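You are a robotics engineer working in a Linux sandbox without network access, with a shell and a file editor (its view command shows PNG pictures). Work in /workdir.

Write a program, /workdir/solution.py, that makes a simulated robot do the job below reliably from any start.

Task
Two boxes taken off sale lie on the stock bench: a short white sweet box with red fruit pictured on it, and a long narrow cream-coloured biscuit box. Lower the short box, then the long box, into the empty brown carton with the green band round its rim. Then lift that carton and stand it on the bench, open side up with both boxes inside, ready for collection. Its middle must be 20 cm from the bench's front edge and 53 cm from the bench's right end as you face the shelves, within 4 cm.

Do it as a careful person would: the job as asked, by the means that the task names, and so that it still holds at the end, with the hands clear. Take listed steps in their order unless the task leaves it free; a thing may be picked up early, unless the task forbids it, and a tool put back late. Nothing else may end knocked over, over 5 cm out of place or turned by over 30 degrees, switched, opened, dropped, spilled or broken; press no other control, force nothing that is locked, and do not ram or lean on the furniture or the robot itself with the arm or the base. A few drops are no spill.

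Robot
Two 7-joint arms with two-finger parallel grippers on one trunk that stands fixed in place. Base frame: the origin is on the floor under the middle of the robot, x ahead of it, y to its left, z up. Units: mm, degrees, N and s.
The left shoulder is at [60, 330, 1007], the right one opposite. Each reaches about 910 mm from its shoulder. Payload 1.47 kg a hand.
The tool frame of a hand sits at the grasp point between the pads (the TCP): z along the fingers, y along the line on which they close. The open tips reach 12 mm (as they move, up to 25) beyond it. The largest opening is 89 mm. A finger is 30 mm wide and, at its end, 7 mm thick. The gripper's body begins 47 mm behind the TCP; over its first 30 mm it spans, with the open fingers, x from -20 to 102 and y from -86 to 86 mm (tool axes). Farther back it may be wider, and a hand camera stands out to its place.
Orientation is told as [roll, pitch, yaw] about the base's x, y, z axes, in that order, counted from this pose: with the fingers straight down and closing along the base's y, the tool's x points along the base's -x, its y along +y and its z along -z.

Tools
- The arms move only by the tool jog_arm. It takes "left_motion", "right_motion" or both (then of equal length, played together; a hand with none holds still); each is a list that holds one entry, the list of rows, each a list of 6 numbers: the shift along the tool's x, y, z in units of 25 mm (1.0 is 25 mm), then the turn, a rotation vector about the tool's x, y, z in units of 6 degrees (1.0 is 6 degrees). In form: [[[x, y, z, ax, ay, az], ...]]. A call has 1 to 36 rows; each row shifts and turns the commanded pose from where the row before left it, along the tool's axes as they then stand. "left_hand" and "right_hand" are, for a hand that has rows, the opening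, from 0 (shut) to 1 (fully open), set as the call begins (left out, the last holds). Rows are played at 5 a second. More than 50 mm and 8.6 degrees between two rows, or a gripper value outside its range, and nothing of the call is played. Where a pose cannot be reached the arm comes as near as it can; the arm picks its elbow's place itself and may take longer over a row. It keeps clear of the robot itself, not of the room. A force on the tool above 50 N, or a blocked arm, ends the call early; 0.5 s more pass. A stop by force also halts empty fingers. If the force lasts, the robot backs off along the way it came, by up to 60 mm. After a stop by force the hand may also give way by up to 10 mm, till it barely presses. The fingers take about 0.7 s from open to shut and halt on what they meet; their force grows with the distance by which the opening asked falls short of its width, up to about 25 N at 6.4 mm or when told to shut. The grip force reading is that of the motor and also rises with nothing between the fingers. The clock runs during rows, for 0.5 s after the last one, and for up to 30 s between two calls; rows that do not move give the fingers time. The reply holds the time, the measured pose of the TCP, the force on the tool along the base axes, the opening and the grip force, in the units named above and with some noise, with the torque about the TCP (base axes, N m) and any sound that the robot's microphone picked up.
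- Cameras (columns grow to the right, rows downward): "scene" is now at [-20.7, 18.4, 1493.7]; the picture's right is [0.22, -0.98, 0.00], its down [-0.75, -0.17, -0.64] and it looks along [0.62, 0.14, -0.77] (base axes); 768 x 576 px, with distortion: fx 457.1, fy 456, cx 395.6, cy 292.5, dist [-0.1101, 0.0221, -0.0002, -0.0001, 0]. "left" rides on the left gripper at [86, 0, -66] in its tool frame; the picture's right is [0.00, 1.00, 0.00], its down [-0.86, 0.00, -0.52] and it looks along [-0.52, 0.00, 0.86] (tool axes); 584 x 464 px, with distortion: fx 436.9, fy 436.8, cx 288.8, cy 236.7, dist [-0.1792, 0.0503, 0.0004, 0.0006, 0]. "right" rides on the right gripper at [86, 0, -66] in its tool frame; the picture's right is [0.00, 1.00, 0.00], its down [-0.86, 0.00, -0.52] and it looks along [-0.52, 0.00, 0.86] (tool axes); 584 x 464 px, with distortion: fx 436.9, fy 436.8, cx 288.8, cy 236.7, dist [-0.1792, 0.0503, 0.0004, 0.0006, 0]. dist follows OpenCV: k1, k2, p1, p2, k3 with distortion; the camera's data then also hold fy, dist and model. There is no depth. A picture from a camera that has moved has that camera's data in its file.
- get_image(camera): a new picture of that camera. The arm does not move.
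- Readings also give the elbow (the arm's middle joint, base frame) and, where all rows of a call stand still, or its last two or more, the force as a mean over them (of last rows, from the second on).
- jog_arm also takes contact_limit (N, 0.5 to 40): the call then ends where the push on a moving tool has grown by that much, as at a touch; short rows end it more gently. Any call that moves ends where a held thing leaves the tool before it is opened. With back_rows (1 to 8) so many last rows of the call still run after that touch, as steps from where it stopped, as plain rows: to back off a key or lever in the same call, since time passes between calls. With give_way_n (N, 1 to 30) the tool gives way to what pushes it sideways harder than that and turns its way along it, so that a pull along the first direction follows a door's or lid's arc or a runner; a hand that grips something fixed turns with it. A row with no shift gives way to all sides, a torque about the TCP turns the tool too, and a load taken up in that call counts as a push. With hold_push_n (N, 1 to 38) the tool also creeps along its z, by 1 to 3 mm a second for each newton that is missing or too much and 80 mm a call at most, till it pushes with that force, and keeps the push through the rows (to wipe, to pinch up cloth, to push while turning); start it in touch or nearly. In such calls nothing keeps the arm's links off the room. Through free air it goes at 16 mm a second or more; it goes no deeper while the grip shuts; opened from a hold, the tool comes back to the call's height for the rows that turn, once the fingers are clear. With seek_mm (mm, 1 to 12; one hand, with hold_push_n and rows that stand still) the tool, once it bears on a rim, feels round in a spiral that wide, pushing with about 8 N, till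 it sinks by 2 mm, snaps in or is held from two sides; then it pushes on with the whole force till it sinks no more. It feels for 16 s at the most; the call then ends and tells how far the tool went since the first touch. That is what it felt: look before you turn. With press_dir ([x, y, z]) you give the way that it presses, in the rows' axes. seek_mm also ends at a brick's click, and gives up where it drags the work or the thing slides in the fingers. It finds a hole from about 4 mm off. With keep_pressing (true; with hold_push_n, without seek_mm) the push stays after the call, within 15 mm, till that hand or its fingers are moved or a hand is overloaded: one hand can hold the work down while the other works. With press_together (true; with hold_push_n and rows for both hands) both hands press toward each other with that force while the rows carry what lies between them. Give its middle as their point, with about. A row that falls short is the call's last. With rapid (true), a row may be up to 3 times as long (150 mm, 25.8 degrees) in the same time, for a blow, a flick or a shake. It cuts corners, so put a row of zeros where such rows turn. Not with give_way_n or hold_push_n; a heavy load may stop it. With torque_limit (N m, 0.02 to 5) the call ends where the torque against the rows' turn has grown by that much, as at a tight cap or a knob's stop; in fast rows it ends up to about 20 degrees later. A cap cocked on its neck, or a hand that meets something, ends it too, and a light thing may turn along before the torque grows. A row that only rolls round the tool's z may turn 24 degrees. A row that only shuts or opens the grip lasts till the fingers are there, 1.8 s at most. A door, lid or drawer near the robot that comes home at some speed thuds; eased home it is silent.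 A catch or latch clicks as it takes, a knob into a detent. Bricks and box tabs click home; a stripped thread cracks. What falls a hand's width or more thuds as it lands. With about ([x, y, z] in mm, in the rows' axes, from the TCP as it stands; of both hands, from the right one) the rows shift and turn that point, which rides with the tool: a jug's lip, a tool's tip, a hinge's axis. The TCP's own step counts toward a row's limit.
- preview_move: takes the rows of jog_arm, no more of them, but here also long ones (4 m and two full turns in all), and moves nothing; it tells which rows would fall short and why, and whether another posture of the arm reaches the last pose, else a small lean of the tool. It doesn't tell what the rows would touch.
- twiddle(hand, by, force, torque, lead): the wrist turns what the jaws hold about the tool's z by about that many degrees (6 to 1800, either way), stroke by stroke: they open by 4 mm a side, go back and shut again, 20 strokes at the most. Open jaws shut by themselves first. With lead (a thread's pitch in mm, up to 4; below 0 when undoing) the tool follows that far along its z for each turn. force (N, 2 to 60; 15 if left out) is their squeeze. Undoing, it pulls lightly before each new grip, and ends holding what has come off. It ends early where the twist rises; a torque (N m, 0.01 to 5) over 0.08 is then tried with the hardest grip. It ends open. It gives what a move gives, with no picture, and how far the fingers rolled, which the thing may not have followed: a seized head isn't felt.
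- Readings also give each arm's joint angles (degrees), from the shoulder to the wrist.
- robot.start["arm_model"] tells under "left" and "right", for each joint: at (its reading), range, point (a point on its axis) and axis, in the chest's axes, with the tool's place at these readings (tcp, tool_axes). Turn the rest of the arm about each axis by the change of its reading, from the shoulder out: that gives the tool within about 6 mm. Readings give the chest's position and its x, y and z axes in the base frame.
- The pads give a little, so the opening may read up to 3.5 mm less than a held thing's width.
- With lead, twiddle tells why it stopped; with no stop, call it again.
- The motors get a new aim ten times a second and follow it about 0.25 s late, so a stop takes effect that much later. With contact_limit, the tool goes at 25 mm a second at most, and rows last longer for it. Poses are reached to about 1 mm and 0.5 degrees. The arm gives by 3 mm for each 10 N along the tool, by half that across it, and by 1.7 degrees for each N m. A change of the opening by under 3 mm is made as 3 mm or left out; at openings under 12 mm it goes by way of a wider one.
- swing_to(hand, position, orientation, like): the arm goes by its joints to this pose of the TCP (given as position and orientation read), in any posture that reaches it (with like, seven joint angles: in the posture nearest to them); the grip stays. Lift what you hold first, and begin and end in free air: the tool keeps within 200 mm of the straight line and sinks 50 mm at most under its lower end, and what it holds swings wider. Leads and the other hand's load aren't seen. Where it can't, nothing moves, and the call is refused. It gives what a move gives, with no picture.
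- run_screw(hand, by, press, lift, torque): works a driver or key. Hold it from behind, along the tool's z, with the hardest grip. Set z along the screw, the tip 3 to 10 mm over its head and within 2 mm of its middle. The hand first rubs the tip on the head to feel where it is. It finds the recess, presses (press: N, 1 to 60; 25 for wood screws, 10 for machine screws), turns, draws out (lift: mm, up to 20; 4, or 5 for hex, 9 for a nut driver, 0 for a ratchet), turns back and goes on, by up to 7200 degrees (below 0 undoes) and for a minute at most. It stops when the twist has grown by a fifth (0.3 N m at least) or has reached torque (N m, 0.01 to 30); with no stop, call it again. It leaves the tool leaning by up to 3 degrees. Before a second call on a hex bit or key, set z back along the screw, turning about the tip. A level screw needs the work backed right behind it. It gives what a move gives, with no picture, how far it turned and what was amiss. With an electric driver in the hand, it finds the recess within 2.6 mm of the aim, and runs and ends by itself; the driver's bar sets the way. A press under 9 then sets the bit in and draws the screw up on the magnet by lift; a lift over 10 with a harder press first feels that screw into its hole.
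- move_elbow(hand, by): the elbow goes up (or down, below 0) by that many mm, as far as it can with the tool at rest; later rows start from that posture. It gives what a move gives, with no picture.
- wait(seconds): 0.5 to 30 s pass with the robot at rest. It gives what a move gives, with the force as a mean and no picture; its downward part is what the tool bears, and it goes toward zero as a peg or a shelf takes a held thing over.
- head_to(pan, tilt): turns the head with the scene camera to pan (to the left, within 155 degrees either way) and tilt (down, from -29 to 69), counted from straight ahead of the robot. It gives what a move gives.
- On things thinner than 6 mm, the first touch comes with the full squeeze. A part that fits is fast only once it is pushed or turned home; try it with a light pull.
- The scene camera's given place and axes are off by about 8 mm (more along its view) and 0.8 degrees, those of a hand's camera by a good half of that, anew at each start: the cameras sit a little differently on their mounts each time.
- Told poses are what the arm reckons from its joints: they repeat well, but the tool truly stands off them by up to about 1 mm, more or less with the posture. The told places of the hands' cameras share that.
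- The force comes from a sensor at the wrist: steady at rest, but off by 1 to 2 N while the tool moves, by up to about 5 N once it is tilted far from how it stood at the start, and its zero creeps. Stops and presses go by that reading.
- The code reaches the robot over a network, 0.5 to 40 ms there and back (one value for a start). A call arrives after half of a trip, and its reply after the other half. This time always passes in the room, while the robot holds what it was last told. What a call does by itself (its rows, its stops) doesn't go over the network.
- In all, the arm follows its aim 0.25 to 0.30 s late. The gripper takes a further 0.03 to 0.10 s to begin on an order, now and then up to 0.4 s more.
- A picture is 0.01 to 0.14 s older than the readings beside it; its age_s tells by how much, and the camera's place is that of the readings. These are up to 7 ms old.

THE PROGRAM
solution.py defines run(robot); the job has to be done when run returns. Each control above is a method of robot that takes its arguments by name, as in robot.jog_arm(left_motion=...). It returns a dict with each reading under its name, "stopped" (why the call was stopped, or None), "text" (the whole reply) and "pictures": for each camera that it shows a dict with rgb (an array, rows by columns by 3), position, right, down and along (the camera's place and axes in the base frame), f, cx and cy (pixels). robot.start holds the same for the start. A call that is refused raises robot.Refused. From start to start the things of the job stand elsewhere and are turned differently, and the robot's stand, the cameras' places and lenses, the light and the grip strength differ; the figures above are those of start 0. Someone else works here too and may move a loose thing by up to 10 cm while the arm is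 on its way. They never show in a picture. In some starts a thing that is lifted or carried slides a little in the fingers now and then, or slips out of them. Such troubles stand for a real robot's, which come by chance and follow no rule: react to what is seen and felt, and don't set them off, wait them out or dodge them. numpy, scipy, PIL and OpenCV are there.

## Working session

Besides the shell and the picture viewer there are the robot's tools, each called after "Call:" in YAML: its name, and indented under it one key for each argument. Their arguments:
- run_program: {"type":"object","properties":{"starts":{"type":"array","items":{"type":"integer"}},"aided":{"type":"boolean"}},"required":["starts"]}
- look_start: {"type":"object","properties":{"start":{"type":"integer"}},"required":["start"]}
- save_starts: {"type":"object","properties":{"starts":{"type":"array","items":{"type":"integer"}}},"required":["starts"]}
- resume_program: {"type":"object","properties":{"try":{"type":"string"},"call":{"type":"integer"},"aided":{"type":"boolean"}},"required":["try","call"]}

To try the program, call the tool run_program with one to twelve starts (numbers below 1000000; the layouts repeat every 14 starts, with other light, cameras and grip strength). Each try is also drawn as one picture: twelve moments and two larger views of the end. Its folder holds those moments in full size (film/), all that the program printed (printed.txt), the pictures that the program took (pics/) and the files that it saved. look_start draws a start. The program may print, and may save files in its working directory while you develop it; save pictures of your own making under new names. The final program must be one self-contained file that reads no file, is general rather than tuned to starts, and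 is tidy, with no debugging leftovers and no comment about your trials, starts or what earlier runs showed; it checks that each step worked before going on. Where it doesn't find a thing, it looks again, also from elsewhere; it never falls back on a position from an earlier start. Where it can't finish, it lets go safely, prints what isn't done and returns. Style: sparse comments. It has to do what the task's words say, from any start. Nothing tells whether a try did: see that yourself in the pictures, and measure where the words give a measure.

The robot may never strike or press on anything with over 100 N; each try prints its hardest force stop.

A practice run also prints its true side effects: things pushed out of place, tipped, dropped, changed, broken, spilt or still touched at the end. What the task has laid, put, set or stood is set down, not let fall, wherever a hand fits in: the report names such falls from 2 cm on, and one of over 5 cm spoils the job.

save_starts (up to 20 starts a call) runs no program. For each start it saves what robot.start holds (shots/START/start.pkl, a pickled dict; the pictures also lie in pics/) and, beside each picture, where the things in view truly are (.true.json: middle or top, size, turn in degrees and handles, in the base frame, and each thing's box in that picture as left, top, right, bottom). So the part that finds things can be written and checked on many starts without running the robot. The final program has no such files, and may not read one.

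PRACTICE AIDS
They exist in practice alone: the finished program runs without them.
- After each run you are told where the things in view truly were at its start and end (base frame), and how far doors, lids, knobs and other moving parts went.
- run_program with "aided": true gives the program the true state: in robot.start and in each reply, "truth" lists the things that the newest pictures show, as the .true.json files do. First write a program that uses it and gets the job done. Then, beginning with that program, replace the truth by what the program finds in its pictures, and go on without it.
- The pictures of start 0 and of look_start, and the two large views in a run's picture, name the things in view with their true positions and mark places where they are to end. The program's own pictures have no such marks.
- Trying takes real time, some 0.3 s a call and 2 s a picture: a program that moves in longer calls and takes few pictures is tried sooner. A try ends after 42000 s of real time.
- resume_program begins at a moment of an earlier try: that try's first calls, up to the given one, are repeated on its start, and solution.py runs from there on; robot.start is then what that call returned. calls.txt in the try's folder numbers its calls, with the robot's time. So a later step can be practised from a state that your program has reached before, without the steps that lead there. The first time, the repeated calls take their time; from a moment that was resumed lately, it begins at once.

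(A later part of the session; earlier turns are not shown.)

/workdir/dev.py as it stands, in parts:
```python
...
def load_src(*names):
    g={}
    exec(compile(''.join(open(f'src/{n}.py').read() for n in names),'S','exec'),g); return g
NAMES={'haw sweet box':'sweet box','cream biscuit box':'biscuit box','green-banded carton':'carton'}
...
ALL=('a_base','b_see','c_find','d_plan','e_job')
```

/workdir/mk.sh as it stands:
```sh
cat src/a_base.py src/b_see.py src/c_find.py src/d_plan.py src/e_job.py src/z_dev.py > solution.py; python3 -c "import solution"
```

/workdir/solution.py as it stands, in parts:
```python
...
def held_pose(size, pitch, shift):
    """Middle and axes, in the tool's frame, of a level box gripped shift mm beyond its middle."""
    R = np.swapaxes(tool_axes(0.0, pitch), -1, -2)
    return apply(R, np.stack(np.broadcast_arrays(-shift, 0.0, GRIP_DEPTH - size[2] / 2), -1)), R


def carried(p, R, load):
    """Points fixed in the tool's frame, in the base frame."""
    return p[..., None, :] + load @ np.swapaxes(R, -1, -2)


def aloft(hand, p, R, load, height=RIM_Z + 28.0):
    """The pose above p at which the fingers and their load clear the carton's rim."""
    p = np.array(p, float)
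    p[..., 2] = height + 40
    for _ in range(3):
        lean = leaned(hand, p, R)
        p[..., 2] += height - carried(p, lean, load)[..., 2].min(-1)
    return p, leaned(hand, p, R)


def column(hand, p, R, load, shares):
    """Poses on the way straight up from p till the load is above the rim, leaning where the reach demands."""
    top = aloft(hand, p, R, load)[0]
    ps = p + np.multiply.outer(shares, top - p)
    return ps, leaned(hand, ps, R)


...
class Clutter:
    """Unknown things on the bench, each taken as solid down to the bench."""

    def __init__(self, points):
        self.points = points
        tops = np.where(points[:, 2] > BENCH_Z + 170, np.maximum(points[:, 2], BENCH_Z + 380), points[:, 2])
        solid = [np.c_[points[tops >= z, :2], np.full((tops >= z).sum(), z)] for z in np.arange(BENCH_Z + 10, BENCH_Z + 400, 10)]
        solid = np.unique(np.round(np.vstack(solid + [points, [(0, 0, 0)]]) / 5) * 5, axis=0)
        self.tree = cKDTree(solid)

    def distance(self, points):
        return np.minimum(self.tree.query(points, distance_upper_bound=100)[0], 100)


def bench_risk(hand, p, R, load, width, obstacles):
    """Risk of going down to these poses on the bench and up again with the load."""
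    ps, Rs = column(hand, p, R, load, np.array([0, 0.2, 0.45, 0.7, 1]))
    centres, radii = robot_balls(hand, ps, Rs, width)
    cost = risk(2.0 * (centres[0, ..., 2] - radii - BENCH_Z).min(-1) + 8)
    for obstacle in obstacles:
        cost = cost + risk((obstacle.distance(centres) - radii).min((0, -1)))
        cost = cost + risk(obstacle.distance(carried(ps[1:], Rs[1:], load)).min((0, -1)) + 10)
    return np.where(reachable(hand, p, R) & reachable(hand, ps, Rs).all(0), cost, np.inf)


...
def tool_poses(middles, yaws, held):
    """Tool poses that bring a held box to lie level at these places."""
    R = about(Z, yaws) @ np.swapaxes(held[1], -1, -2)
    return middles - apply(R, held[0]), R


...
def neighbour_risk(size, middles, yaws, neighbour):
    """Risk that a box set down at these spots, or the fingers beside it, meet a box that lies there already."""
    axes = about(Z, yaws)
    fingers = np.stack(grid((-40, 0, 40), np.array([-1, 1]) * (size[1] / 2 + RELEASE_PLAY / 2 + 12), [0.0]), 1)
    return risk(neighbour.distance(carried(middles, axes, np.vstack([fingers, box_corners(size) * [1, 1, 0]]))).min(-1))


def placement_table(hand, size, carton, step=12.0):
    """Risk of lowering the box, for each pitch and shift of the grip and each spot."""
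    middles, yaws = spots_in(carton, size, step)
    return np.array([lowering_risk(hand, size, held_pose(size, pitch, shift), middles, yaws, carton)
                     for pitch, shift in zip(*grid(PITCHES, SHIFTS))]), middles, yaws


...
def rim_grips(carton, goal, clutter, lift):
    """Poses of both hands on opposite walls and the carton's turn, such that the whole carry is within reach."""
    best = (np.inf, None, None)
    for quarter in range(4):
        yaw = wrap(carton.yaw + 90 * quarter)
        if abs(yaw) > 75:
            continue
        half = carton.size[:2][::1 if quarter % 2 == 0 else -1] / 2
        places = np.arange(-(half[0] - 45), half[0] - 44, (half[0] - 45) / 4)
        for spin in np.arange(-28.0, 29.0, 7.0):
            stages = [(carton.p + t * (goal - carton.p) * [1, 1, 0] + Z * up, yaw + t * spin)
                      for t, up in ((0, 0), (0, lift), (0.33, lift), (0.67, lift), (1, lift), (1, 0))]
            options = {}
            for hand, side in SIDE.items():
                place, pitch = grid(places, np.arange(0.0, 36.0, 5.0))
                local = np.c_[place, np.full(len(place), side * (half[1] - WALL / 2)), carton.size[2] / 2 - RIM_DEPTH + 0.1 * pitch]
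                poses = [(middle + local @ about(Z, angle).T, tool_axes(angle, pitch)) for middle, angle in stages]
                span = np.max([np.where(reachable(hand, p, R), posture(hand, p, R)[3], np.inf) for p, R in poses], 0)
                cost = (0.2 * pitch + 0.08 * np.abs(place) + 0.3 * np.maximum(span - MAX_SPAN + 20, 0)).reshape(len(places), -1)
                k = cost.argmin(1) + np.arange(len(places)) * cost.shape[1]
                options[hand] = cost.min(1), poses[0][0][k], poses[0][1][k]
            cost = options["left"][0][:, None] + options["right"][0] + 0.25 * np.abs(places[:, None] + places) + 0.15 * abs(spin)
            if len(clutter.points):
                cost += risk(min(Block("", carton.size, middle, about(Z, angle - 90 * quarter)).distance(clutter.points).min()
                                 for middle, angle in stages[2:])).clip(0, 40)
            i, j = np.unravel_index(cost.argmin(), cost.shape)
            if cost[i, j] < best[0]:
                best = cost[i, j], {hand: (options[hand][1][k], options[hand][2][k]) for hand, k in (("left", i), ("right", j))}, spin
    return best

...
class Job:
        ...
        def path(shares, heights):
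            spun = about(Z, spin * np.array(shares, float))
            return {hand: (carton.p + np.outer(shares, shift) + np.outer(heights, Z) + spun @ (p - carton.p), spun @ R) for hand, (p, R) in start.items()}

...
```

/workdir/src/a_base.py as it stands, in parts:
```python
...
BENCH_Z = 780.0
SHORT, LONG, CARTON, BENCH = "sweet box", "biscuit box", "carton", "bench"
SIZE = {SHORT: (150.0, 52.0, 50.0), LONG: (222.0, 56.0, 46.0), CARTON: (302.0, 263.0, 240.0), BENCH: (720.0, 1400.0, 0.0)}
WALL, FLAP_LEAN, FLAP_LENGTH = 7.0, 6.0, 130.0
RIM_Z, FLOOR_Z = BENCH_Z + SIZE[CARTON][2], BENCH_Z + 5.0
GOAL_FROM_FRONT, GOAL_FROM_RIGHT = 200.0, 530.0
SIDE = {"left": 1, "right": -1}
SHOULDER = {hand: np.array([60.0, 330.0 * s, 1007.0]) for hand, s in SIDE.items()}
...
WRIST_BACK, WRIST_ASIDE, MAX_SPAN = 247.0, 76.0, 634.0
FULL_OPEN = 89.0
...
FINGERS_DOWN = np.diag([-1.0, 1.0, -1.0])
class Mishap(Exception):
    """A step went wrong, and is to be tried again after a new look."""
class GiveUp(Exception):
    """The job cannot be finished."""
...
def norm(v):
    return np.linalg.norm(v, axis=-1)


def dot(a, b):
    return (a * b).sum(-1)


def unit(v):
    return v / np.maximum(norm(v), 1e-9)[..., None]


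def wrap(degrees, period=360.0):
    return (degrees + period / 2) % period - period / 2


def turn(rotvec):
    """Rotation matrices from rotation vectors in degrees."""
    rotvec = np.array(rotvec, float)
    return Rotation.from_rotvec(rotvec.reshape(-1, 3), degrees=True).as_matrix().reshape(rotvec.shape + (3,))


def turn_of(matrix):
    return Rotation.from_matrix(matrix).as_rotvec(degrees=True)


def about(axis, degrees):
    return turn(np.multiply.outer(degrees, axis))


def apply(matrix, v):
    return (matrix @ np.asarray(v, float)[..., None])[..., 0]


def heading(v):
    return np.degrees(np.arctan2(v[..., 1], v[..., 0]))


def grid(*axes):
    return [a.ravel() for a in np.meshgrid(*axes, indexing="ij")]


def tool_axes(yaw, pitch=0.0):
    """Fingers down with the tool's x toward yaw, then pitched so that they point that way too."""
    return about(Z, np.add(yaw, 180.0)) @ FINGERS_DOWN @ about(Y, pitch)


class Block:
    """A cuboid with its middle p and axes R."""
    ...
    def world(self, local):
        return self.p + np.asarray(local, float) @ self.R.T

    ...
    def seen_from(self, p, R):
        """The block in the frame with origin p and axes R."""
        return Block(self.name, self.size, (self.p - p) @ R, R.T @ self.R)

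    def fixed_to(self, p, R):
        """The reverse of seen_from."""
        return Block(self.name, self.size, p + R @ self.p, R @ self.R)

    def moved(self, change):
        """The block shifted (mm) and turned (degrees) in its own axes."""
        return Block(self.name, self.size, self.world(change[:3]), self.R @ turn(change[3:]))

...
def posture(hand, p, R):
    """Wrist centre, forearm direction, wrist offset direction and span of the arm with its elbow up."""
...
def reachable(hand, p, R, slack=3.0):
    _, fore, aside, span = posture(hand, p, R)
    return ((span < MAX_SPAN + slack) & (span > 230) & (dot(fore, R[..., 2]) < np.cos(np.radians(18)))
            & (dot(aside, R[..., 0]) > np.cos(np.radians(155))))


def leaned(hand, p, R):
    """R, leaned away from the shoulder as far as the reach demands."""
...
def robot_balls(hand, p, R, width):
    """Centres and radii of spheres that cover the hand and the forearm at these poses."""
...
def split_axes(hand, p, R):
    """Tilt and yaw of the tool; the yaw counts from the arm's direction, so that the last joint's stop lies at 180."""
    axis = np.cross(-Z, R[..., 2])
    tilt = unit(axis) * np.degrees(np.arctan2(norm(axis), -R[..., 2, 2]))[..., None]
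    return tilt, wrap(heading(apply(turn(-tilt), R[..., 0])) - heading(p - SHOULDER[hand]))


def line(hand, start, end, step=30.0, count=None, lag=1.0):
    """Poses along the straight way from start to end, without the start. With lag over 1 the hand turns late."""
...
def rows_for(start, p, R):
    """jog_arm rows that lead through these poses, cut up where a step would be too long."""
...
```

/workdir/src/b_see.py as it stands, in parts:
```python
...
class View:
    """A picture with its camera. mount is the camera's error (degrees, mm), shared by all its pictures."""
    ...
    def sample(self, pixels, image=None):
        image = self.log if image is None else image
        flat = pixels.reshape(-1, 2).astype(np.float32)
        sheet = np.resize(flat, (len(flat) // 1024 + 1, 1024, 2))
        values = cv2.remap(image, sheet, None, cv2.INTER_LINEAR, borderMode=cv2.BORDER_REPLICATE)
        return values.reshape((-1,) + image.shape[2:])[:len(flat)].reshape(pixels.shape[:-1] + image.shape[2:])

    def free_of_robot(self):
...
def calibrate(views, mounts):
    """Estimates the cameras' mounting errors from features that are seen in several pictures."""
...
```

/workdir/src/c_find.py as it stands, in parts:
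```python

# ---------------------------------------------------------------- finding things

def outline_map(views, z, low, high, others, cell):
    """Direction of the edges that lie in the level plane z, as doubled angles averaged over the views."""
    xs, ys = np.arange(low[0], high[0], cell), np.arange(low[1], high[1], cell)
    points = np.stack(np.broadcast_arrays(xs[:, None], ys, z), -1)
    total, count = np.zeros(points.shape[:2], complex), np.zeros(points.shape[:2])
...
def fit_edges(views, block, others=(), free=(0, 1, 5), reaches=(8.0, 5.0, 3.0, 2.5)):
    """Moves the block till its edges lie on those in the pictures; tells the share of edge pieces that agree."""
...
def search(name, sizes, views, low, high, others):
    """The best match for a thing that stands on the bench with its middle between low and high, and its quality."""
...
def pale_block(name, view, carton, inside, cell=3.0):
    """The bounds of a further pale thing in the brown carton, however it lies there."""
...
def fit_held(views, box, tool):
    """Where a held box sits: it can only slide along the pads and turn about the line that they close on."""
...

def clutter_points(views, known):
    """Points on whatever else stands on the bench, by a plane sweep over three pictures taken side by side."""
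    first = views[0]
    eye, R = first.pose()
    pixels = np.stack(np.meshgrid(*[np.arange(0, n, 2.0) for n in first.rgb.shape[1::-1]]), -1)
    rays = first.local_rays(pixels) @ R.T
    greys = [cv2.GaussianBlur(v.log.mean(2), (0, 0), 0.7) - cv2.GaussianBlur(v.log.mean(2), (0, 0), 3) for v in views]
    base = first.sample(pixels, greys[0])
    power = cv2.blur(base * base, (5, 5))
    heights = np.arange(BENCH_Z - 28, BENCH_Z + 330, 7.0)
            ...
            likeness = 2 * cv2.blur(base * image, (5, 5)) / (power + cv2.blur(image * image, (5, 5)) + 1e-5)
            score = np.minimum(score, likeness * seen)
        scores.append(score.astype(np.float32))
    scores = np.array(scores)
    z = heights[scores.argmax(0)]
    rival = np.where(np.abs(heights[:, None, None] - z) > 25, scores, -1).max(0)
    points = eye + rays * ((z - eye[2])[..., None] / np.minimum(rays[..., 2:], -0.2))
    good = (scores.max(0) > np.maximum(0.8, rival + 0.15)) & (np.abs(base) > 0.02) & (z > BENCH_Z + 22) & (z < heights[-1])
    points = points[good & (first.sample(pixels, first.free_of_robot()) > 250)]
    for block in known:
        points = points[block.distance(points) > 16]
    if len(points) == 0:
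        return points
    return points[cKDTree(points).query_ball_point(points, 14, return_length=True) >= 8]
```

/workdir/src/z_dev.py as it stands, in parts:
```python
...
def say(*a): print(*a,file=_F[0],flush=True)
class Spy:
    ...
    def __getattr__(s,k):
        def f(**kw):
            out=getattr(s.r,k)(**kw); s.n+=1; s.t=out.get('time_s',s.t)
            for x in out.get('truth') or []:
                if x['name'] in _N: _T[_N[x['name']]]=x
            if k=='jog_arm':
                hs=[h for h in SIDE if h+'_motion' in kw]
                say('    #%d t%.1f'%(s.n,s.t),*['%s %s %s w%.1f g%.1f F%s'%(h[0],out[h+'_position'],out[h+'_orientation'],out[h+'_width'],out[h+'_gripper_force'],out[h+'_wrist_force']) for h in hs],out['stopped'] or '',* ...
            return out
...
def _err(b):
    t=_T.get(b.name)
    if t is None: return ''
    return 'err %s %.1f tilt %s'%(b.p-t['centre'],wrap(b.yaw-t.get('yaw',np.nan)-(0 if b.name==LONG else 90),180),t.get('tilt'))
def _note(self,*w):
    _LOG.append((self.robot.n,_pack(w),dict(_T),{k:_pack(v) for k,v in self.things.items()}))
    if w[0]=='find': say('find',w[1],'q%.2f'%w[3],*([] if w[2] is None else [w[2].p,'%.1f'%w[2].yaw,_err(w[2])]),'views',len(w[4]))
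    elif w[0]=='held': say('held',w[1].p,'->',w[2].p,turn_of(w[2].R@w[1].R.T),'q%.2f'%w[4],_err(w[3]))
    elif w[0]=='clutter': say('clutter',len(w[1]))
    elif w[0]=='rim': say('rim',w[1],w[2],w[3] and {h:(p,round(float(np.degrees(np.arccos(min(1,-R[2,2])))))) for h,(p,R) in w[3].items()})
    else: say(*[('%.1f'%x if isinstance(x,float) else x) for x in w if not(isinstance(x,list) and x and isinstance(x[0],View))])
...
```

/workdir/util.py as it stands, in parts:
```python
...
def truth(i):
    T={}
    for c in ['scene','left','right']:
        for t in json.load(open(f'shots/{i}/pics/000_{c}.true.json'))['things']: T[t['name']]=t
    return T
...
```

```bash
cd /workdir && cat > src/d_plan.py <<'EOF'

# ---------------------------------------------------------------- planning

PITCHES, SHIFTS = (0.0, -8.0, 8.0, 15.0, 22.0, 30.0, 38.0), (0.0, -10.0, 10.0, -20.0, 20.0)
ROLLS = (0.0, -7.0, 7.0, -14.0, 14.0, -21.0, 21.0, -28.0, 28.0)
GRIP_DEPTH, SQUEEZE, PICK_PLAY, RELEASE_PLAY = 13.0, 7.0, 22.0, 12.0
RIM_DEPTH, RIM_OPENING, LIFT = 27.0, 52.0, 65.0


def risk(clearance):
    return 100.0 * np.exp(-np.clip(clearance, -25, 80) / 7.0)


def repeat_risk(tried, p, R):
    """Keeps a plan away from poses that have been used before, and so have failed."""
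    return sum(30.0 * ((norm(p - p0) < 8) & (dot(R[..., 0], R0[:, 0]) > 0.995)) for p0, R0 in tried)


def box_corners(size):
    return np.stack(grid(np.linspace(-0.5, 0.5, 7), (-0.5, 0.5), (-0.5, 0.5)), 1) * size


def held_pose(size, pitch, shift, depth=GRIP_DEPTH):
    """Middle and axes, in the tool's frame, of a level box gripped shift mm beyond its middle."""
    R = np.swapaxes(tool_axes(0.0, pitch), -1, -2)
    return apply(R, np.stack(np.broadcast_arrays(-shift, 0.0, depth - size[2] / 2), -1)), R


def tool_poses(middles, yaws, held):
    """Tool poses that bring a held box to lie level at these places."""
    R = about(Z, yaws) @ np.swapaxes(held[1], -1, -2)
    return middles - apply(R, held[0]), R


def carried(p, R, load):
    """Points fixed in the tool's frame, in the base frame."""
    return p[..., None, :] + load @ np.swapaxes(R, -1, -2)


def aloft(hand, p, R, load, height=RIM_Z + 30.0):
    """The pose above p at which the fingers and their load clear the carton's rim."""
    p = np.array(p, float)
    p[..., 2] = height + 40
    for _ in range(3):
        lean = leaned(hand, p, R)
        p[..., 2] += height - carried(p, lean, load)[..., 2].min(-1)
    return p, leaned(hand, p, R)


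def column(hand, p, R, load, shares):
    """Poses on the way straight up from p till the load is above the rim, leaning where the reach demands."""
    top = aloft(hand, p, R, load)[0]
    ps = p + np.multiply.outer(shares, top - p)
    return ps, leaned(hand, ps, R)


def room_in(carton, points):
    """Distance of points to the carton's walls and the flaps that hang inside them, from within or from above."""
    local = carton.local(points)
    above = local[..., 2] - carton.size[2] / 2
    inward = (carton.size[:2] / 2 - WALL - np.abs(local[..., :2])).min(-1) - FLAP_LEAN * np.clip(-above / FLAP_LENGTH, 0, 1)
    return np.where((inward > 0) & (above > 0), np.hypot(inward, above), np.maximum(inward, above))


class Clutter:
    """Unknown things on the bench, each taken as solid down to the bench."""

    def __init__(self, points):
        self.points = points
        tops = np.where(points[:, 2] > BENCH_Z + 170, np.maximum(points[:, 2], BENCH_Z + 380), points[:, 2])
        solid = [np.c_[points[tops >= z, :2], np.full((tops >= z).sum(), z)] for z in np.arange(BENCH_Z + 10, BENCH_Z + 400, 10)]
        solid = np.unique(np.round(np.vstack(solid + [points, [(0, 0, 0)]]) / 5) * 5, axis=0)
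        self.tree = cKDTree(solid)

    def distance(self, points):
        return np.minimum(self.tree.query(points, distance_upper_bound=100)[0], 100)


def bench_risk(hand, p, R, load, width, obstacles):
    """Risk of going down to these poses on the bench and up again with the load."""
    ps, Rs = column(hand, p, R, load, np.array([0, 0.2, 0.45, 0.7, 1]))
    centres, radii = robot_balls(hand, ps, Rs, width)
    cost = risk(2.0 * (centres[0, ..., 2] - radii - BENCH_Z).min(-1) + 12)
    for obstacle in obstacles:
        cost = cost + risk((obstacle.distance(centres) - radii).min((0, -1)))
        cost = cost + risk(obstacle.distance(carried(ps[1:], Rs[1:], load)).min((0, -1)) + 10)
    return np.where(reachable(hand, p, R) & reachable(hand, ps, Rs).all(0), cost, np.inf)


def pick_options(hand, box, obstacles, tried):
    """For each pitch and shift of the grip: its least risk, the pose and opening that have it, and the box in the hand."""
    pitch, shift, flip, roll = grid(PITCHES, SHIFTS, (0.0, 180.0), ROLLS)
    depth = GRIP_DEPTH - 0.2 * np.abs(roll)
    opening = np.minimum(box.size[1] + PICK_PLAY + 0.35 * np.abs(roll), FULL_OPEN)
    along = apply(about(Z, box.yaw + flip), X)
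    rolled = turn(along * roll[:, None])
    R = rolled @ tool_axes(box.yaw + flip, pitch)
    p = box.p + along * shift[:, None] + rolled[..., 2] * (box.size[2] / 2 - depth)[:, None]
    middle, axes = held_pose(box.size, pitch, shift, depth)
    cost = 0.8 * np.abs(roll) + 0.15 * np.abs(pitch) + 0.04 * shift ** 2 + repeat_risk(tried, p, R)
    for width in np.unique(opening):
        k = opening == width
        cost[k] += bench_risk(hand, p[k], R[k], carried(middle[k], axes[k], box_corners(box.size)), width, obstacles)
    best = cost.reshape(-1, 2 * len(ROLLS)).argmin(1) + np.arange(0, len(cost), 2 * len(ROLLS))
    return cost[best], [(p[k], R[k], opening[k], Block(box.name, box.size, middle[k], axes[k])) for k in best]


def spare_spot(hand, held, around, obstacles, bench, tried):
    """The tool pose that lays a held box on a free part of the bench from which it is easy to pick up."""
    x, y, yaws = grid(*[np.arange(-200, 201, 40.0)] * 2, np.arange(0, 360, 30.0))
    middles = np.c_[around[0] + x, around[1] + y, np.full(len(x), BENCH_Z + held.size[2] / 2)]
    corners = box_corners(held.size)
    outline = carried(middles, about(Z, yaws), corners)
    cost = 0.03 * np.hypot(x, y) + risk((bench.size[:2] / 2 - np.abs(bench.local(outline)[..., :2])).min((1, 2)) - 10)
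    for obstacle in obstacles:
        cost += risk(obstacle.distance(outline).min(-1) - 25)
    near = np.argsort(cost)[:500]
    middles, yaws, cost = middles[near], yaws[near], cost[near]
    for hold, weight in ((held_pose(held.size, 0.0, 0.0), 0.5), ((held.p, held.R), 1.0)):
        p, R = tool_poses(middles, yaws, hold)
        cost += weight * np.minimum(bench_risk(hand, p, R, carried(*hold, corners), held.size[1] + PICK_PLAY, obstacles), 500)
    k = (cost + repeat_risk(tried, p, R)).argmin()
    return p[k], R[k]


def spots_in(carton, size, step, inside=()):
    """Middles and headings for a box that lies along the carton's walls, on its floor or on another box."""
    middles, yaws = [], []
    for k in range(4):
        half = (carton.size[:2] / 2 - WALL)[::1 if k % 2 == 0 else -1]
        rooms = min(half[0] - size[0] / 2 - 8, 26), half[1] - 76
        u, v = grid(*[np.arange(-(room // step), room // step + 1) * step for room in rooms])
        middles.append(carton.p * [1, 1, 0] + np.c_[u, v, np.full(len(u), FLOOR_Z + size[2] / 2)] @ about(Z, carton.yaw + 90 * k).T)
        yaws.append(np.full(len(u), carton.yaw + 90.0 * k))
    middles = np.vstack(middles)
    for box in inside:
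        middles[(np.abs(box.local(middles)[:, :2]) < box.size[:2] / 2 - 12).all(1), 2] += box.size[2]
    return middles, np.concatenate(yaws)


def lowering_risk(hand, size, held, middles, yaws, carton):
    """Risk of lowering a held box to these spots in the carton."""
    p, R = tool_poses(middles, yaws, held)
    load = carried(*held, box_corners(size))
    cost, k = np.full(len(p), np.inf), reachable(hand, p, R)
    if k.any():
        ps, Rs = column(hand, p[k], R[k], load, np.array([0, 0.25, 0.5, 0.7, 0.87, 1]))
        centres, radii = robot_balls(hand, ps, Rs, size[1] + RELEASE_PLAY)
        total = risk((room_in(carton, centres) - radii).min((0, -1)) + 3)
        total += risk(room_in(carton, carried(ps, Rs, load)).min((0, -1)) + 6)
        total += 0.15 * np.degrees(np.arccos(np.clip(dot(Rs[-1, ..., 2], R[k, :, 2]), -1, 1)))
        cost[k] = np.where(reachable(hand, ps, Rs).all(0), total, np.inf)
    return cost


def placement_table(hand, size, middles, yaws, carton):
    """Risk of lowering the box, for each pitch and shift of the grip and each spot."""
    return np.array([lowering_risk(hand, size, held_pose(size, pitch, shift), middles, yaws, carton)
                     for pitch, shift in zip(*grid(PITCHES, SHIFTS))])


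def neighbour_risk(size, middles, yaws, neighbour):
    """Risk that a box set down at these spots, or the fingers beside it, meet a box that lies there already."""
    fingers = np.stack(grid((-40, 0, 40), np.array([-1, 1]) * (size[1] / 2 + RELEASE_PLAY / 2 + 12), [0.0]), 1)
    points = carried(middles, about(Z, yaws), np.vstack([fingers, box_corners(size) * [1, 1, 0]]))
    return np.minimum(risk(neighbour.distance(points).min(-1)), 400) + 1.5 * (middles[:, 2] - FLOOR_Z - size[2] / 2)


def later_risk(size, middles, yaws, carton, hand, later_size):
    """For a first box at each of these spots, the least risk that is left for the box still to come."""
    spots, headings = spots_in(carton, later_size, 12.0)
    best = np.minimum(placement_table(hand, later_size, spots, headings, carton).min(0), 150)
    return np.array([(best + neighbour_risk(later_size, spots, headings, Block("", size, middle, about(Z, yaw)))).min()
                     for middle, yaw in zip(middles, yaws)])


def rim_grips(carton, goal, clutter, tried):
    """Poses of both hands on opposite walls and the carton's turn, such that the whole carry is within reach."""
    best = (np.inf, None, None)
    for quarter in range(4):
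        yaw = wrap(carton.yaw + 90 * quarter)
        if abs(yaw) > 75:
            continue
        half = carton.size[:2][::1 if quarter % 2 == 0 else -1] / 2
        places = np.linspace(45 - half[0], half[0] - 45, 9)
        for spin in np.arange(-28.0, 29.0, 7.0):
            stages = [(carton.p + t * (goal - carton.p) * [1, 1, 0] + Z * up, yaw + t * spin)
                      for t, up in ((0, 0), (0, LIFT), (0.33, LIFT), (0.67, LIFT), (1, LIFT), (1, 0))]
            options = {}
            for hand, side in SIDE.items():
                place, pitch = grid(places, np.arange(0.0, 41.0, 5.0))
                height = carton.size[2] / 2 - RIM_DEPTH + 0.3 * pitch
                local = np.c_[place, np.full(len(place), side * (half[1] - WALL / 2)), height]
                poses = [(middle + local @ about(Z, angle).T, tool_axes(angle, pitch)) for middle, angle in stages]
                span = np.max([np.where(reachable(hand, p, R), posture(hand, p, R)[3], np.inf) for p, R in poses], 0)
                cost = 0.2 * pitch + 0.08 * np.abs(place) + 0.3 * np.maximum(span - MAX_SPAN + 20, 0)
                cost = (cost + 0.2 * repeat_risk(tried, *poses[0])).reshape(len(places), -1)
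                k = cost.argmin(1) + np.arange(len(places)) * cost.shape[1]
                options[hand] = cost.min(1), poses[0][0][k], poses[0][1][k]
            cost = options["left"][0][:, None] + options["right"][0] + 0.25 * np.abs(places[:, None] + places) + 0.15 * abs(spin)
            if len(clutter.points):
                cost += risk(min(Block("", carton.size, middle, about(Z, angle - 90 * quarter)).distance(clutter.points).min()
                                 for middle, angle in stages[2:])).clip(0, 40)
            i, j = np.unravel_index(cost.argmin(), cost.shape)
            if cost[i, j] < best[0]:
                best = cost[i, j], {hand: (options[hand][1][k], options[hand][2][k]) for hand, k in zip(SIDE, (i, j))}, spin
    return best
EOF
cat > src/e_job.py <<'EOF'

# ---------------------------------------------------------------- the job

def other(hand):
    return "left" if hand == "right" else "right"


def watch_pose(hand):
    """Out of the other arm's way, with the camera on the middle of the bench."""
    return np.array([460.0, 370.0 * SIDE[hand], 1260.0]), tool_axes(105.0 * SIDE[hand], -12.0)


def look_pose(hand, place, height=1400.0):
    """A pose with the hand's camera as nearly above a place on the bench as the arm allows."""
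    out = np.r_[place[:2] - SHOULDER[hand][:2], 0]
    eye = SHOULDER[hand] * [1, 1, 0] + unit(out) * np.clip(norm(out) - 30, 470, 640) + Z * height
    ahead = (place[:2] - eye[:2]) @ unit(out)[:2]
    R = tool_axes(heading(out), 31.0 + np.degrees(np.arctan2(ahead, height - BENCH_Z)).clip(-10, 20))
    return eye - R @ [86.0, 0.0, -66.0], R


class Job:
    def __init__(self, robot):
        self.robot, self.reading = robot, robot.start
        self.mounts = {camera: np.zeros(6) for camera in ("left", "right", "scene")}
        self.calibrated = self.lifted = self.delivered = False
        self.things = {}      # what stands on the bench
        self.packed = {}      # boxes in the carton, in the carton's frame
        self.holding = {}     # hand: its box, in the tool's frame
        self.on_rim = {}      # hand: the height at which it took the carton's rim
        self.taken_from = {}  # box: where it was last picked up
        self.regrips = {SHORT: 0, LONG: 0}
        self.tried = []
        self.clutter = Clutter(np.zeros((0, 3)))

    # ---- readings and moves

    def pose(self, hand):
        turned = Rotation.from_euler("xyz", self.reading[hand + "_orientation"], degrees=True).as_matrix()
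        return np.array(self.reading[hand + "_position"], float), turned @ FINGERS_DOWN

    def width(self, hand):
        return float(self.reading[hand + "_width"])

    def grip_force(self, hand):
        return float(self.reading[hand + "_gripper_force"])

    def view(self, camera, picture=None):
        picture = picture or self.robot.get_image(camera=camera)["pictures"][camera]
        return View(camera, picture, self.mounts[camera], {hand: (*self.pose(hand), self.width(hand)) for hand in SIDE})

    def views(self, *cameras):
        self.reading = self.robot.wait(seconds=0.5)
        return [self.view(camera) for camera in cameras]

    def play(self, rows, **options):
        """Plays the hands' rows together; tells why the arms were stopped, if they were."""
        count = max(map(len, rows.values()))
        for first in range(0, count, 36):
            motion = {hand + "_motion": [(r + [[0.0] * 6] * (count - len(r)))[first:first + 36]] for hand, r in rows.items()}
            self.reading = self.robot.jog_arm(**motion, **options)
            stopped = self.reading["stopped"]
            if stopped and "left the tool" in stopped:
                self.holding.clear()
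                raise Mishap("the load slipped out of the fingers")
            if stopped:
                return stopped
        return None

    def follow(self, paths, **options):
        return self.play({hand: rows_for(self.pose(hand), *path) for hand, path in paths.items()}, **options)

    def travel(self, paths, **options):
        """Follows paths that are meant to be free."""
        if self.follow(paths, **options):
            raise Mishap("something was in the way")
        for hand, (p, R) in paths.items():
            now = self.pose(hand)
            if norm(now[0] - p[-1]) > 10 or norm(turn_of(now[1].T @ R[-1])) > 5:
                raise Mishap(f"the {hand} arm fell short")

    def move(self, targets, **options):
        count = max(len(line(hand, self.pose(hand), end)[0]) for hand, end in targets.items())
        paths = {hand: line(hand, self.pose(hand), end, count=count) for hand, end in targets.items()}
        self.travel({hand: (p, leaned(hand, p, R)) for hand, (p, R) in paths.items()}, **options)

    def set_fingers(self, openings):
        self.play({hand: [[0.0] * 6] * 4 for hand in openings},
                  **{hand + "_hand": float(np.clip(w / FULL_OPEN, 0, 1)) for hand, w in openings.items()})

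    def load(self, hand):
        """The lowest points of the hand or of what it holds, in the tool's frame."""
        box = self.holding.get(hand)
        return np.stack(grid((-15, 15), (-52, 52), [25.0]), 1) if box is None else box.world(box_corners(box.size))

    def rise(self, *hands):
        """Takes the hands straight up, till they and their loads are above the carton's rim."""
        paths = {hand: column(hand, *self.pose(hand), self.load(hand), np.linspace(0, 1, 13)[1:] ** 1.3) for hand in hands}
        paths = {hand: path for hand, path in paths.items() if path[0][-1, 2] > self.pose(hand)[0][2] + 5}
        if paths:
            self.travel(paths)

    def cross(self, hand, p, R):
        """Goes to the place above p, keeping the hand and its load just above the carton's rim."""
        here = self.pose(hand)
        ps, Rs = line(hand, here, (np.r_[p[:2], here[0][2]], R), step=22.0, lag=1.5)
        self.travel({hand: aloft(hand, ps, Rs, self.load(hand))})

    def park(self, *hands):
        self.move({hand: watch_pose(hand) for hand in hands}, **{hand + "_hand": 1.0 for hand in hands})

    def clear_hands(self):
        """Sets down whatever is held, and takes both hands up and away."""
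        if self.on_rim:
            self.set_carton_down()
        for hand in list(self.holding):
            self.set_aside(hand)
        self.set_fingers({hand: max(self.width(hand), 66.0) for hand in SIDE})
        self.rise(*SIDE)
        self.park(*SIDE)

    # ---- looking

    def near_hand(self, place):
        return "left" if place[1] > self.things[CARTON].p[1] else "right"

    def inside(self):
        carton = self.things[CARTON]
        return [box.fixed_to(carton.p, carton.R) for box in self.packed.values()]

    def others(self, name):
        return [self.things[n] for n in (CARTON, SHORT, LONG) if n != name and n in self.things]

    def find(self, name, views, around=None, within=150.0):
        """Looks for a thing on the whole bench or round a place; tells how sure it is, and notes where it stands."""
        low, high = ((550, -300), (950, 250)) if name == BENCH else ((280, -800), (1020, 720))
        if around is not None:
            low, high = around[:2] - within, around[:2] + within
        last, size = self.things.get(name), SIZE[name]
        sizes = [size, (size[0], size[2], size[1])] if name in self.taken_from else [size]
        others = [thing for thing in self.others(name) if thing.name == CARTON]
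        block, quality = search(name, sizes, views, low, high, others)
        needed = SURE
        if last is not None:
            same, agreement, _ = fit_edges(views, last, others)
            if agreement > quality - 0.1 and norm(same.p - last.p) < 10:
                block, quality, needed = same, agreement, LIKELY
        self.note("find", name, block, quality, views)
        if quality < needed:
            return min(quality, LIKELY - 0.01)
        if last is not None and block.R[:, 0] @ last.R[:, 0] < 0:
            block = block.moved(np.array([0, 0, 0, 0, 0, 180.0]))
        self.things[name] = block
        return quality

    def refind(self, name, views):
        if self.find(name, views, self.things[name].p) < LIKELY:
            raise Mishap(f"the {name} is not where it was")

    def confirm(self, name, views, play):
        """Makes sure that a thing still stands where the plan has it."""
        last = self.things[name]
        quality = self.find(name, views, last.p)
        corners = box_corners(last.size)
        if quality < 0.35 or norm(self.things[name].world(corners) - last.world(corners)).max() > play:
            raise Mishap(f"the {name} has been moved")
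        self.things[name] = last

    def survey(self):
        """Looks over the bench from several sides, and finds all that is still to be dealt with."""
        first = [self.view(camera, picture) for camera, picture in self.robot.start["pictures"].items()]
        self.reading = self.robot.head_to(pan=-4, tilt=48)
        views = []
        for x, y, z, yaw, pitch in ((470, 230, 1250, -100, 8), (540, 320, 1280, 0, 33)):
            self.move({hand: (np.array([x, s * y, z], float), tool_axes(s * yaw, pitch)) for hand, s in SIDE.items()})
            views += self.views("left", "right")
        self.park(*SIDE)
        views += self.views("left", "right", "scene")
        if not self.calibrated:
            calibrate(first + views, self.mounts)
            self.calibrated = True
        for name in (CARTON, BENCH, SHORT, LONG):
            lost = name in self.taken_from and name not in self.things
            if name in self.packed or (lost and self.look_in(name)):
                continue
            if self.find(name, views) < LIKELY and not self.look_around(name, views):
                raise GiveUp(f"the {name} is nowhere to be seen")

    def look_around(self, name, views):
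        """Looks for a thing from above each part of the bench in turn."""
        closer = []
        for hand in ("left", "right") if name == LONG else ("right", "left"):
            for x, y in ((560, 380), (850, 380), (800, 0)):
                place = np.array([x, y * SIDE[hand]], float)
                self.move({hand: look_pose(hand, place)})
                self.reading = self.robot.head_to(pan=float(heading(place)), tilt=45)
                closer += self.views(hand, "scene")
                found = (self.find(name, views + closer) if name == BENCH else self.find(name, closer[-2:], place, 300.0)) >= LIKELY
                if found:
                    break
            self.park(hand)
            self.reading = self.robot.head_to(pan=-4, tilt=48)
            if found:
                return True
        return False

    def look_in(self, name, hand=None, expected=None):
        """Looks into the carton from above, and notes the box as packed if it lies there."""
        hand = hand or ("left" if self.things[CARTON].p[1] > 0 else "right")
        self.move({hand: look_pose(hand, self.things[CARTON].p)})
        views = self.views(hand, "scene", other(hand))
        self.park(hand)
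        self.refind(CARTON, views)
        carton = self.things[CARTON]
        box = pale_block(name, views[0], carton, self.inside())
        if box is None and expected is not None and fit_edges(views[:1], expected, [carton] + self.inside())[1] > 0.65:
            box = expected
        self.note("inside", name, box, views)
        if box is not None:
            self.packed[name] = box.seen_from(carton.p, carton.R)
        return box is not None

    def inspect(self, name, hand):
        """Looks at a box and its surroundings from above."""
        p, R = look_pose(hand, self.things[name].p)
        views = []
        for offset in ((0, 0, 0), (-70, 0, 0), (-25, 70 * SIDE[hand], 0)):
            self.move({hand: (p + offset, R)})
            views += self.views(hand)
        wide = self.views("scene", other(hand))
        self.refind(CARTON, views[-1:] + wide)
        self.refind(name, views + wide)
        points = np.vstack([self.clutter.points, clutter_points(views)])
        for thing in self.others(BENCH):
            points = points[thing.distance(points) > 16]
        self.clutter = Clutter(points[cKDTree(points).query_ball_point(points, 14, return_length=True) >= 8])
        self.note("clutter", self.clutter.points, views)

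    # ---- boxes

    def company_risk(self, name, size, middles, yaws):
        """Risk at these spots from the box that lies in the carton already, or for the one still to come."""
        cost = sum(neighbour_risk(size, middles, yaws, box) for box in self.inside())
        if name == SHORT:
            later = self.things[LONG]
            cost += later_risk(size, middles, yaws, self.things[CARTON], self.near_hand(later.p), later.size)
        return cost

    def plan_pick(self, name, hand):
        """The best grip, its risk, and the risk of lowering from which on a new grip is the better way."""
        box, carton = self.things[name], self.things[CARTON]
        cost, grips = pick_options(hand, box, [self.clutter] + self.others(name), self.tried)
        middles, yaws = spots_in(carton, box.size, 12.0, self.inside())
        lowering = (placement_table(hand, box.size, middles, yaws, carton) + self.company_risk(name, box.size, middles, yaws)).min(1)
        limit = lowering.min() + 60.0
        total = cost + np.minimum(lowering, limit + 15.0)
        k = total.argmin()
        self.note("plan", hand, cost[k], lowering[k], limit, [a[k] for a in grid(PITCHES, SHIFTS)], grips[k][2])
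        return total[k], hand, grips[k], limit

    def pick(self, name, hand, p, R, opening, held):
        ps, Rs = column(hand, p, R, held.world(box_corners(held.size)), np.linspace(1, 0, 16))
        self.tried.append((p, R))
        self.move({hand: (ps[0] + 30 * Z, Rs[0])}, **{hand + "_hand": float(opening / FULL_OPEN)})
        self.travel({hand: (ps[:12], Rs[:12])}, contact_limit=5.0)
        self.confirm(name, self.views(hand, "scene"), 9.0)
        self.travel({hand: (ps[12:], Rs[12:])}, contact_limit=3.0)
        self.set_fingers({hand: held.size[1] - SQUEEZE})
        if self.grip_force(hand) < 3.0:
            self.set_fingers({hand: held.size[1] - SQUEEZE - 3.0})
        if self.grip_force(hand) < 1.2:
            raise Mishap(f"the fingers missed the {name}")
        self.holding[hand] = held
        self.taken_from[name] = self.things.pop(name).p
        self.rise(hand)

    def check_hold(self, hand, views):
        """Sees how the box sits in the fingers now, and firms a grip that has grown slack."""
        held, tool = self.holding[hand], self.pose(hand)
        box, quality = fit_held(views, held.fixed_to(*tool), tool)
        self.note("held", held, box.seen_from(*tool), box, quality, views)
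        if quality > LIKELY:
            self.holding[hand] = box.seen_from(*tool)
        if self.grip_force(hand) < 2.2 and self.width(hand) > held.size[1] - SQUEEZE - 2.0:
            self.set_fingers({hand: held.size[1] - SQUEEZE - 4.0})
        if quality <= LIKELY and self.grip_force(hand) < 0.6:
            del self.holding[hand]
            raise Mishap(f"the {held.name} slipped out of the fingers")

    def put_down(self, hand, p, R):
        """Lowers the box toward the tool pose p, R till it bears on something; tells how far above its place it stays."""
        held = self.holding[hand]
        level = held.fixed_to(p, R).p[2]
        ps, Rs = column(hand, p, R, self.load(hand), np.linspace(1, -0.04, 16))
        self.tried.append((p, R))
        if not self.follow({hand: (ps[:12], Rs[:12])}, contact_limit=4.0):
            self.follow({hand: (ps[12:], Rs[12:])}, contact_limit=2.5)
        gap = self.pose(hand)[0][2] - p[2]
        if 8 < gap < 80:
            self.check_hold(hand, self.views(hand))
            box = self.holding[hand].fixed_to(*self.pose(hand))
            gap = box.p[2] - level
            if gap > 5 and box.world(box_corners(box.size))[:, 2].min() < level - box.size[2] / 2 + 8:
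                here = self.pose(hand)
                self.follow({hand: line(hand, here, (here[0] - gap * Z, here[1]), step=8.0)}, contact_limit=3.0)
                gap -= here[0][2] - self.pose(hand)[0][2]
        self.note("down", gap, self.pose(hand)[0] - p)
        return gap

    def release(self, hand):
        """Lets go of the box and takes the hand up; tells where the box lies."""
        box = self.holding.pop(hand).fixed_to(*self.pose(hand))
        self.set_fingers({hand: box.size[1] + RELEASE_PLAY})
        self.rise(hand)
        return box

    def set_aside(self, hand):
        """Lays the held box back on the bench."""
        held = self.holding[hand]
        self.rise(hand)
        obstacles = [self.clutter] + self.others(held.name)
        p, R = spare_spot(hand, held, self.taken_from[held.name], obstacles, self.things[BENCH], self.tried)
        self.cross(hand, p, R)
        if self.put_down(hand, p, R) > 45:
            raise Mishap(f"the {held.name} did not go down on the bench")
        self.release(hand)

    def best_spot(self, hand):
        """The least risk of lowering the held box into the carton, and the tool pose that has it."""
        held, carton = self.holding[hand], self.things[CARTON]
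        middles, yaws = spots_in(carton, held.size, 6.0, self.inside())
        p, R = tool_poses(middles, yaws, (held.p, held.R))
        here = self.pose(hand)
        cost = lowering_risk(hand, held.size, (held.p, held.R), middles, yaws, carton)
        cost += self.company_risk(held.name, held.size, middles, yaws)
        detour = 0.04 * np.abs(split_axes(hand, p, R)[1] - split_axes(hand, *here)[1]) + 0.02 * norm((p - here[0])[:, :2])
        k = (cost + detour + repeat_risk(self.tried, p, R)).argmin()
        self.note("spot", cost[k], carton.local(middles[k]), wrap(yaws[k] - carton.yaw))
        return cost[k], p[k], R[k]

    def lower(self, name, hand, limit):
        """Carries the held box over the carton, looks again, and sets it down inside."""
        for attempt in range(6):
            cost, p, R = self.best_spot(hand)
            if cost > (limit if self.regrips[name] < 2 else 2000):
                self.regrips[name] += 1
                raise Mishap(f"the {name} needs a better grip")
            close = attempt > 0 and norm((p - self.pose(hand)[0])[:2]) < 30
            self.cross(hand, p, R)
            if close:
                if self.put_down(hand, p, R) < 18:
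                    return self.release(hand)
                self.rise(hand)
            views = self.views(hand, "scene", other(hand))
            self.check_hold(hand, views)
            self.refind(CARTON, views)
        raise Mishap(f"the {name} did not go down into the carton")

    def pack(self, name):
        near = self.near_hand(self.things[name].p)
        self.inspect(name, near)
        plan = self.plan_pick(name, near)
        if plan[0] > 150:
            plan = min(plan, self.plan_pick(name, other(near)), key=lambda option: option[0])
        cost, hand, grip, limit = plan
        if not np.isfinite(cost):
            raise GiveUp(f"the {name} is out of reach")
        if hand != near:
            self.park(near)
        self.pick(name, hand, *grip)
        box = self.lower(name, hand, limit)
        if not self.look_in(name, hand, box):
            raise Mishap(f"the {name} is not to be seen in the carton")

    # ---- carton

    def goal(self):
        bench = self.things[BENCH]
        return bench.world([GOAL_FROM_FRONT - bench.size[0] / 2, GOAL_FROM_RIGHT - bench.size[1] / 2, 0])

    def take_rim(self, grips):
        self.tried += grips.values()
        self.move({hand: (p + 90 * Z, R) for hand, (p, R) in grips.items()}, **{h + "_hand": RIM_OPENING / FULL_OPEN for h in SIDE})
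        self.confirm(CARTON, self.views("left", "right", "scene"), 15.0)
        self.move(grips, contact_limit=4.0)
        self.confirm(CARTON, self.views("scene"), 20.0)
        self.set_fingers({hand: 0.0 for hand in SIDE})
        if min(map(self.width, SIDE)) < 4:
            raise Mishap("the fingers missed the carton's rim")
        self.on_rim = {hand: self.pose(hand)[0][2] for hand in SIDE}

    def set_carton_down(self):
        """Lowers the carton till it bears on the bench, then each side that may still hang, and lets go."""
        for hands, limit in ((SIDE, 6.0), (["left"], 8.0), (["right"], 8.0)):
            poses = {hand: self.pose(hand) for hand in hands if self.width(hand) > 4}
            paths = {hand: line(hand, (p, R), (np.r_[p[:2], self.on_rim[hand] - 5], R), count=6)
                     for hand, (p, R) in poses.items() if p[2] > self.on_rim[hand] + 3}
            if paths:
                self.follow(paths, contact_limit=limit)
        self.note("down", [self.pose(hand)[0][2] - self.on_rim[hand] for hand in SIDE])
        self.on_rim = {}
        self.set_fingers({hand: RIM_OPENING for hand in SIDE})

    def carry(self):
        """Lifts the carton by two opposite walls and stands it at the goal, or as far that way as one grip reaches."""
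        carton = self.things[CARTON]
        for share in (1.0, 0.6, 0.3):
            shift = share * (self.goal() - carton.p) * [1, 1, 0]
            cost, grips, spin = rim_grips(carton, carton.p + shift, self.clutter, self.tried)
            if grips:
                break
        else:
            raise GiveUp("the carton is out of reach")
        self.note("rim", cost, spin, grips)
        self.take_rim(grips)
        start = {hand: self.pose(hand) for hand in SIDE}
        rising = LIFT * np.array([0.06, 0.2, 0.4, 0.62, 0.82, 0.95, 1])
        onward = (1 - np.cos(np.linspace(0, np.pi, int(norm(shift) / 14 + abs(spin) / 4) + 5)[1:])) / 2
        for shares, heights in ((0 * rising, rising), (onward, LIFT + 0 * onward)):
            spun, middles = about(Z, spin * shares), carton.p + np.outer(shares, shift) + np.outer(heights, Z)
            self.travel({hand: (middles + spun @ (p - carton.p), spun @ R) for hand, (p, R) in start.items()})
            if min(map(self.width, SIDE)) < 4:
                raise Mishap("the carton slipped out of the fingers")
        self.set_carton_down()
        self.things[CARTON] = Block(CARTON, carton.size, carton.p + shift, about(Z, spin) @ carton.R)
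        self.lifted = True
        self.rise(*SIDE)
        self.park(*SIDE)

    def deliver(self):
        for _ in range(5):
            self.refind(CARTON, self.views("left", "right", "scene"))
            if self.lifted and norm((self.things[CARTON].p - self.goal())[:2]) < 18:
                self.delivered = True
                return
            self.carry()
        raise GiveUp("the carton does not come to stand at its place")

    # ---- the whole

    def work(self):
        for attempt in range(12):
            try:
                if attempt:
                    self.clear_hands()
                self.survey()
                for name in (SHORT, LONG):
                    if name not in self.packed:
                        self.pack(name)
                return self.deliver()
            except (Mishap, self.robot.Refused) as trouble:
                print("Looking again:", trouble)
                self.note("mishap", str(trouble))
        raise GiveUp("too much went wrong")

    def let_go(self):
        for _ in range(3):
            try:
                return self.clear_hands()
            except (Mishap, self.robot.Refused) as trouble:
                print("While letting go:", trouble)

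    def note(self, *what):
        pass


def run(robot):
    job = Job(robot)
    try:
        job.work()
        print("Done: both boxes lie in the carton, and it stands ready for collection.")
    except GiveUp as reason:
        job.let_go()
        left = [f"the {name} is not in the carton" for name in (SHORT, LONG) if name not in job.packed]
        print(f"Not done ({reason}):", "; ".join(left + ["the carton does not stand at its place"]))
EOF
python3 - <<'EOF'
def sub(path, old, new, count=1):
    s=open(path).read(); assert old in s, (path, old[:60]); open(path,'w').write(s.replace(old,new,count))
C='src/c_find.py'
sub(C,'def clutter_points(views, known):','def clutter_points(views):')
sub(C,'"""Points on whatever else stands','"""Points on whatever stands')
s=open(C).read(); i=s.index('    points = points[good & (first')
open(C,'w').write(s[:i]+'    return points[good & (first.sample(pixels, first.free_of_robot()) > 250)]\n')
sub(C,'''finding things

''','''finding things

LIKELY, SURE = 0.5, 0.58


''')
sub('src/e_job.py','self.calibrated = self.lifted = self.delivered = False','self.calibrated = self.lifted = False')
sub('src/e_job.py','                self.delivered = True\n','')
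Z='src/z_dev.py'
sub(Z,"    elif w[0]=='clutter'","    elif w[0]=='inside': say('inside',w[1],*([None] if w[2] is None else [w[2].size,w[2].p,'%.1f'%w[2].yaw,_err(w[2])]))\n    elif w[0]=='clutter'")
sub(Z,"out['stopped'] or ''","(out['stopped'] or '')[:72]")
sub(Z,"if 'sound' in l or 'hear' in l or 'short' in l]","if 'sound' in l or 'hear' in l or 'short' in l or 'thud' in l]")
EOF
sh mk.sh; cat > t4.py <<'EOF'
from dev import *
import sys
np.set_printoptions(precision=1,suppress=True,linewidth=200)
G=load_src(*ALL); globals().update(G)
BX={0:(767,-50),1:(767,0),2:(817,-50),3:(767,0),4:(717,-50),5:(767,-100),6:(767,0),7:(767,-50),8:(717,0),9:(767,-100),10:(767,-50),11:(817,0),12:(767,-50),13:(767,-50)}
def layout(i):
    T={NAMES.get(k,k):v for k,v in util.truth(i).items()}
    return {n:Block(n,SIZE[n],T[n]['centre'],about(Z,T[n]['yaw']+(0 if n==LONG else 90))) for n in(SHORT,LONG,CARTON)}
class R: start={}
def plan(i,W):
    job=Job(R); job.things=dict(W); job.things[BENCH]=Block(BENCH,SIZE[BENCH],(BX[i][0],BX[i][1]+20,780),np.eye(3)); notes=[]; job.note=lambda *w:notes.append(w); out=''
    for name in (SHORT,LONG):
        near=job.near_hand(job.things[name].p); cost,hand,(p,Rr,op,held),limit=job.plan_pick(name,near); w=notes[-1]
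        if not np.isfinite(cost): return out+' NO PICK'
        job.pose=lambda h:(p,Rr); job.holding={hand:held}; job.things.pop(name)
        c,p2,R2=job.best_spot(hand); s=notes[-1]; relay=c>limit
        if relay: job.holding={hand:Block(name,held.size,*held_pose(held.size,0.,0.))}; held=job.holding[hand]; c,p2,R2=job.best_spot(hand); s=notes[-1]
        out+=' | %s pick %3.0f p%2d s%3d r%2d place %3.0f uv%s %4.0f%s'%(hand[0],w[2],*w[5],round((op-held.size[1]-22)/.35),c,s[2][:2].round(),s[3],' RELAY' if relay else '')
        cc=job.things[CARTON]; job.packed[name]=held.fixed_to(p2,R2).seen_from(cc.p,cc.R)
    cost,grips,spin=rim_grips(W[CARTON],job.goal(),job.clutter,[])
    return out+' | carry %.0f spin %s'%(cost,spin)
if __name__=='__main__':
  for i in range(14):
    t0=time.time(); print('%2d'%i,plan(i,layout(i)),round(time.time()-t0,1))
EOF
python3 t4.py
```

```text
 0  | r pick   1 p 0 s  0 r 0 place  50 uv[-48. -12.]   90 | l pick   2 p 8 s  0 r 0 place  30 uv[42. -0.]  -90 | carry 3 spin 0.0 2.5
 1  | r pick   5 p 8 s  0 r 0 place  49 uv[-48.   0.]  -90 | l pick   2 p 8 s  0 r 0 place  29 uv[42. -0.]  -90 | carry 3 spin 0.0 2.0
 2  | r pick   1 p 0 s  0 r 0 place  59 uv[-54.   6.]  -90 | l pick   2 p 8 s  0 r 0 place  29 uv[42. -0.]   90 | carry 6 spin 0.0 2.4
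 3  | r pick   2 p 8 s  0 r 0 place  55 uv[54.  6.]   90 | l pick   3 p15 s  0 r 0 place  24 uv[-42.   0.]  -90 | carry 2 spin 0.0 2.2
 4  | r pick   1 p 0 s  0 r 0 place  46 uv[48. 12.]  -90 | l pick   2 p 8 s  0 r 0 place  29 uv[-42.   0.]   90 | carry 1 spin 0.0 2.7
 5  | r pick   7 p 0 s  0 r 7 place  50 uv[48.  6.]  -90 | l pick   2 p 8 s  0 r 0 place  30 uv[-42.   0.]  -90 | carry 7 spin 0.0 2.2
 6  | r pick   1 p 0 s  0 r 0 place  59 uv[54.  6.]  -90 | l pick   3 p15 s  0 r 0 place  27 uv[-42.   0.]  -90 | carry 4 spin 0.0 2.3
 7  | r pick   1 p 0 s  0 r 0 place  60 uv[54.  6.]  -90 | l pick   2 p 8 s  0 r 0 place  29 uv[-42.   0.]  -90 | carry 4 spin 0.0 2.4
 8  | r pick   2 p-8 s  0 r 0 place  46 uv[42. 24.]  -90 | l pick   5 p 8 s  0 r 0 place  38 uv[-48.  -0.]   90 | carry 2 spin 0.0 2.2
 9  | r pick   1 p 0 s  0 r 0 place  49 uv[-48. -12.]   90 | l pick   6 p 0 s-10 r 0 place  36 uv[48.  0.]   90 | carry 7 spin 0.0 2.4
10  | r pick  34 p 0 s  0 r28 place  92 uv[ 42. -12.]   90 | l pick  17 p 0 s-20 r 0 place  78 uv[-54.  -0.]  -90 | carry 4 spin 0.0 1.9
11  | r pick   1 p 0 s  0 r 0 place  59 uv[54.  6.]  -90 | l pick   2 p 8 s  0 r 0 place  27 uv[-42.  -0.]  -90 | carry 5 spin 0.0 2.3
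12  | r pick  23 p 8 s 10 r 7 place  48 uv[-48.  -6.]   90 | l pick   5 p 0 s-10 r 0 place  35 uv[48. -0.]  -90 | carry 4 spin 0.0 2.3
13  | r pick   1 p 0 s  0 r 0 place  48 uv[-42.  12.]  -90 | l pick   2 p 8 s  0 r 0 place  40 uv[48. -0.]  -90 | carry 3 spin 0.0 2.4
```

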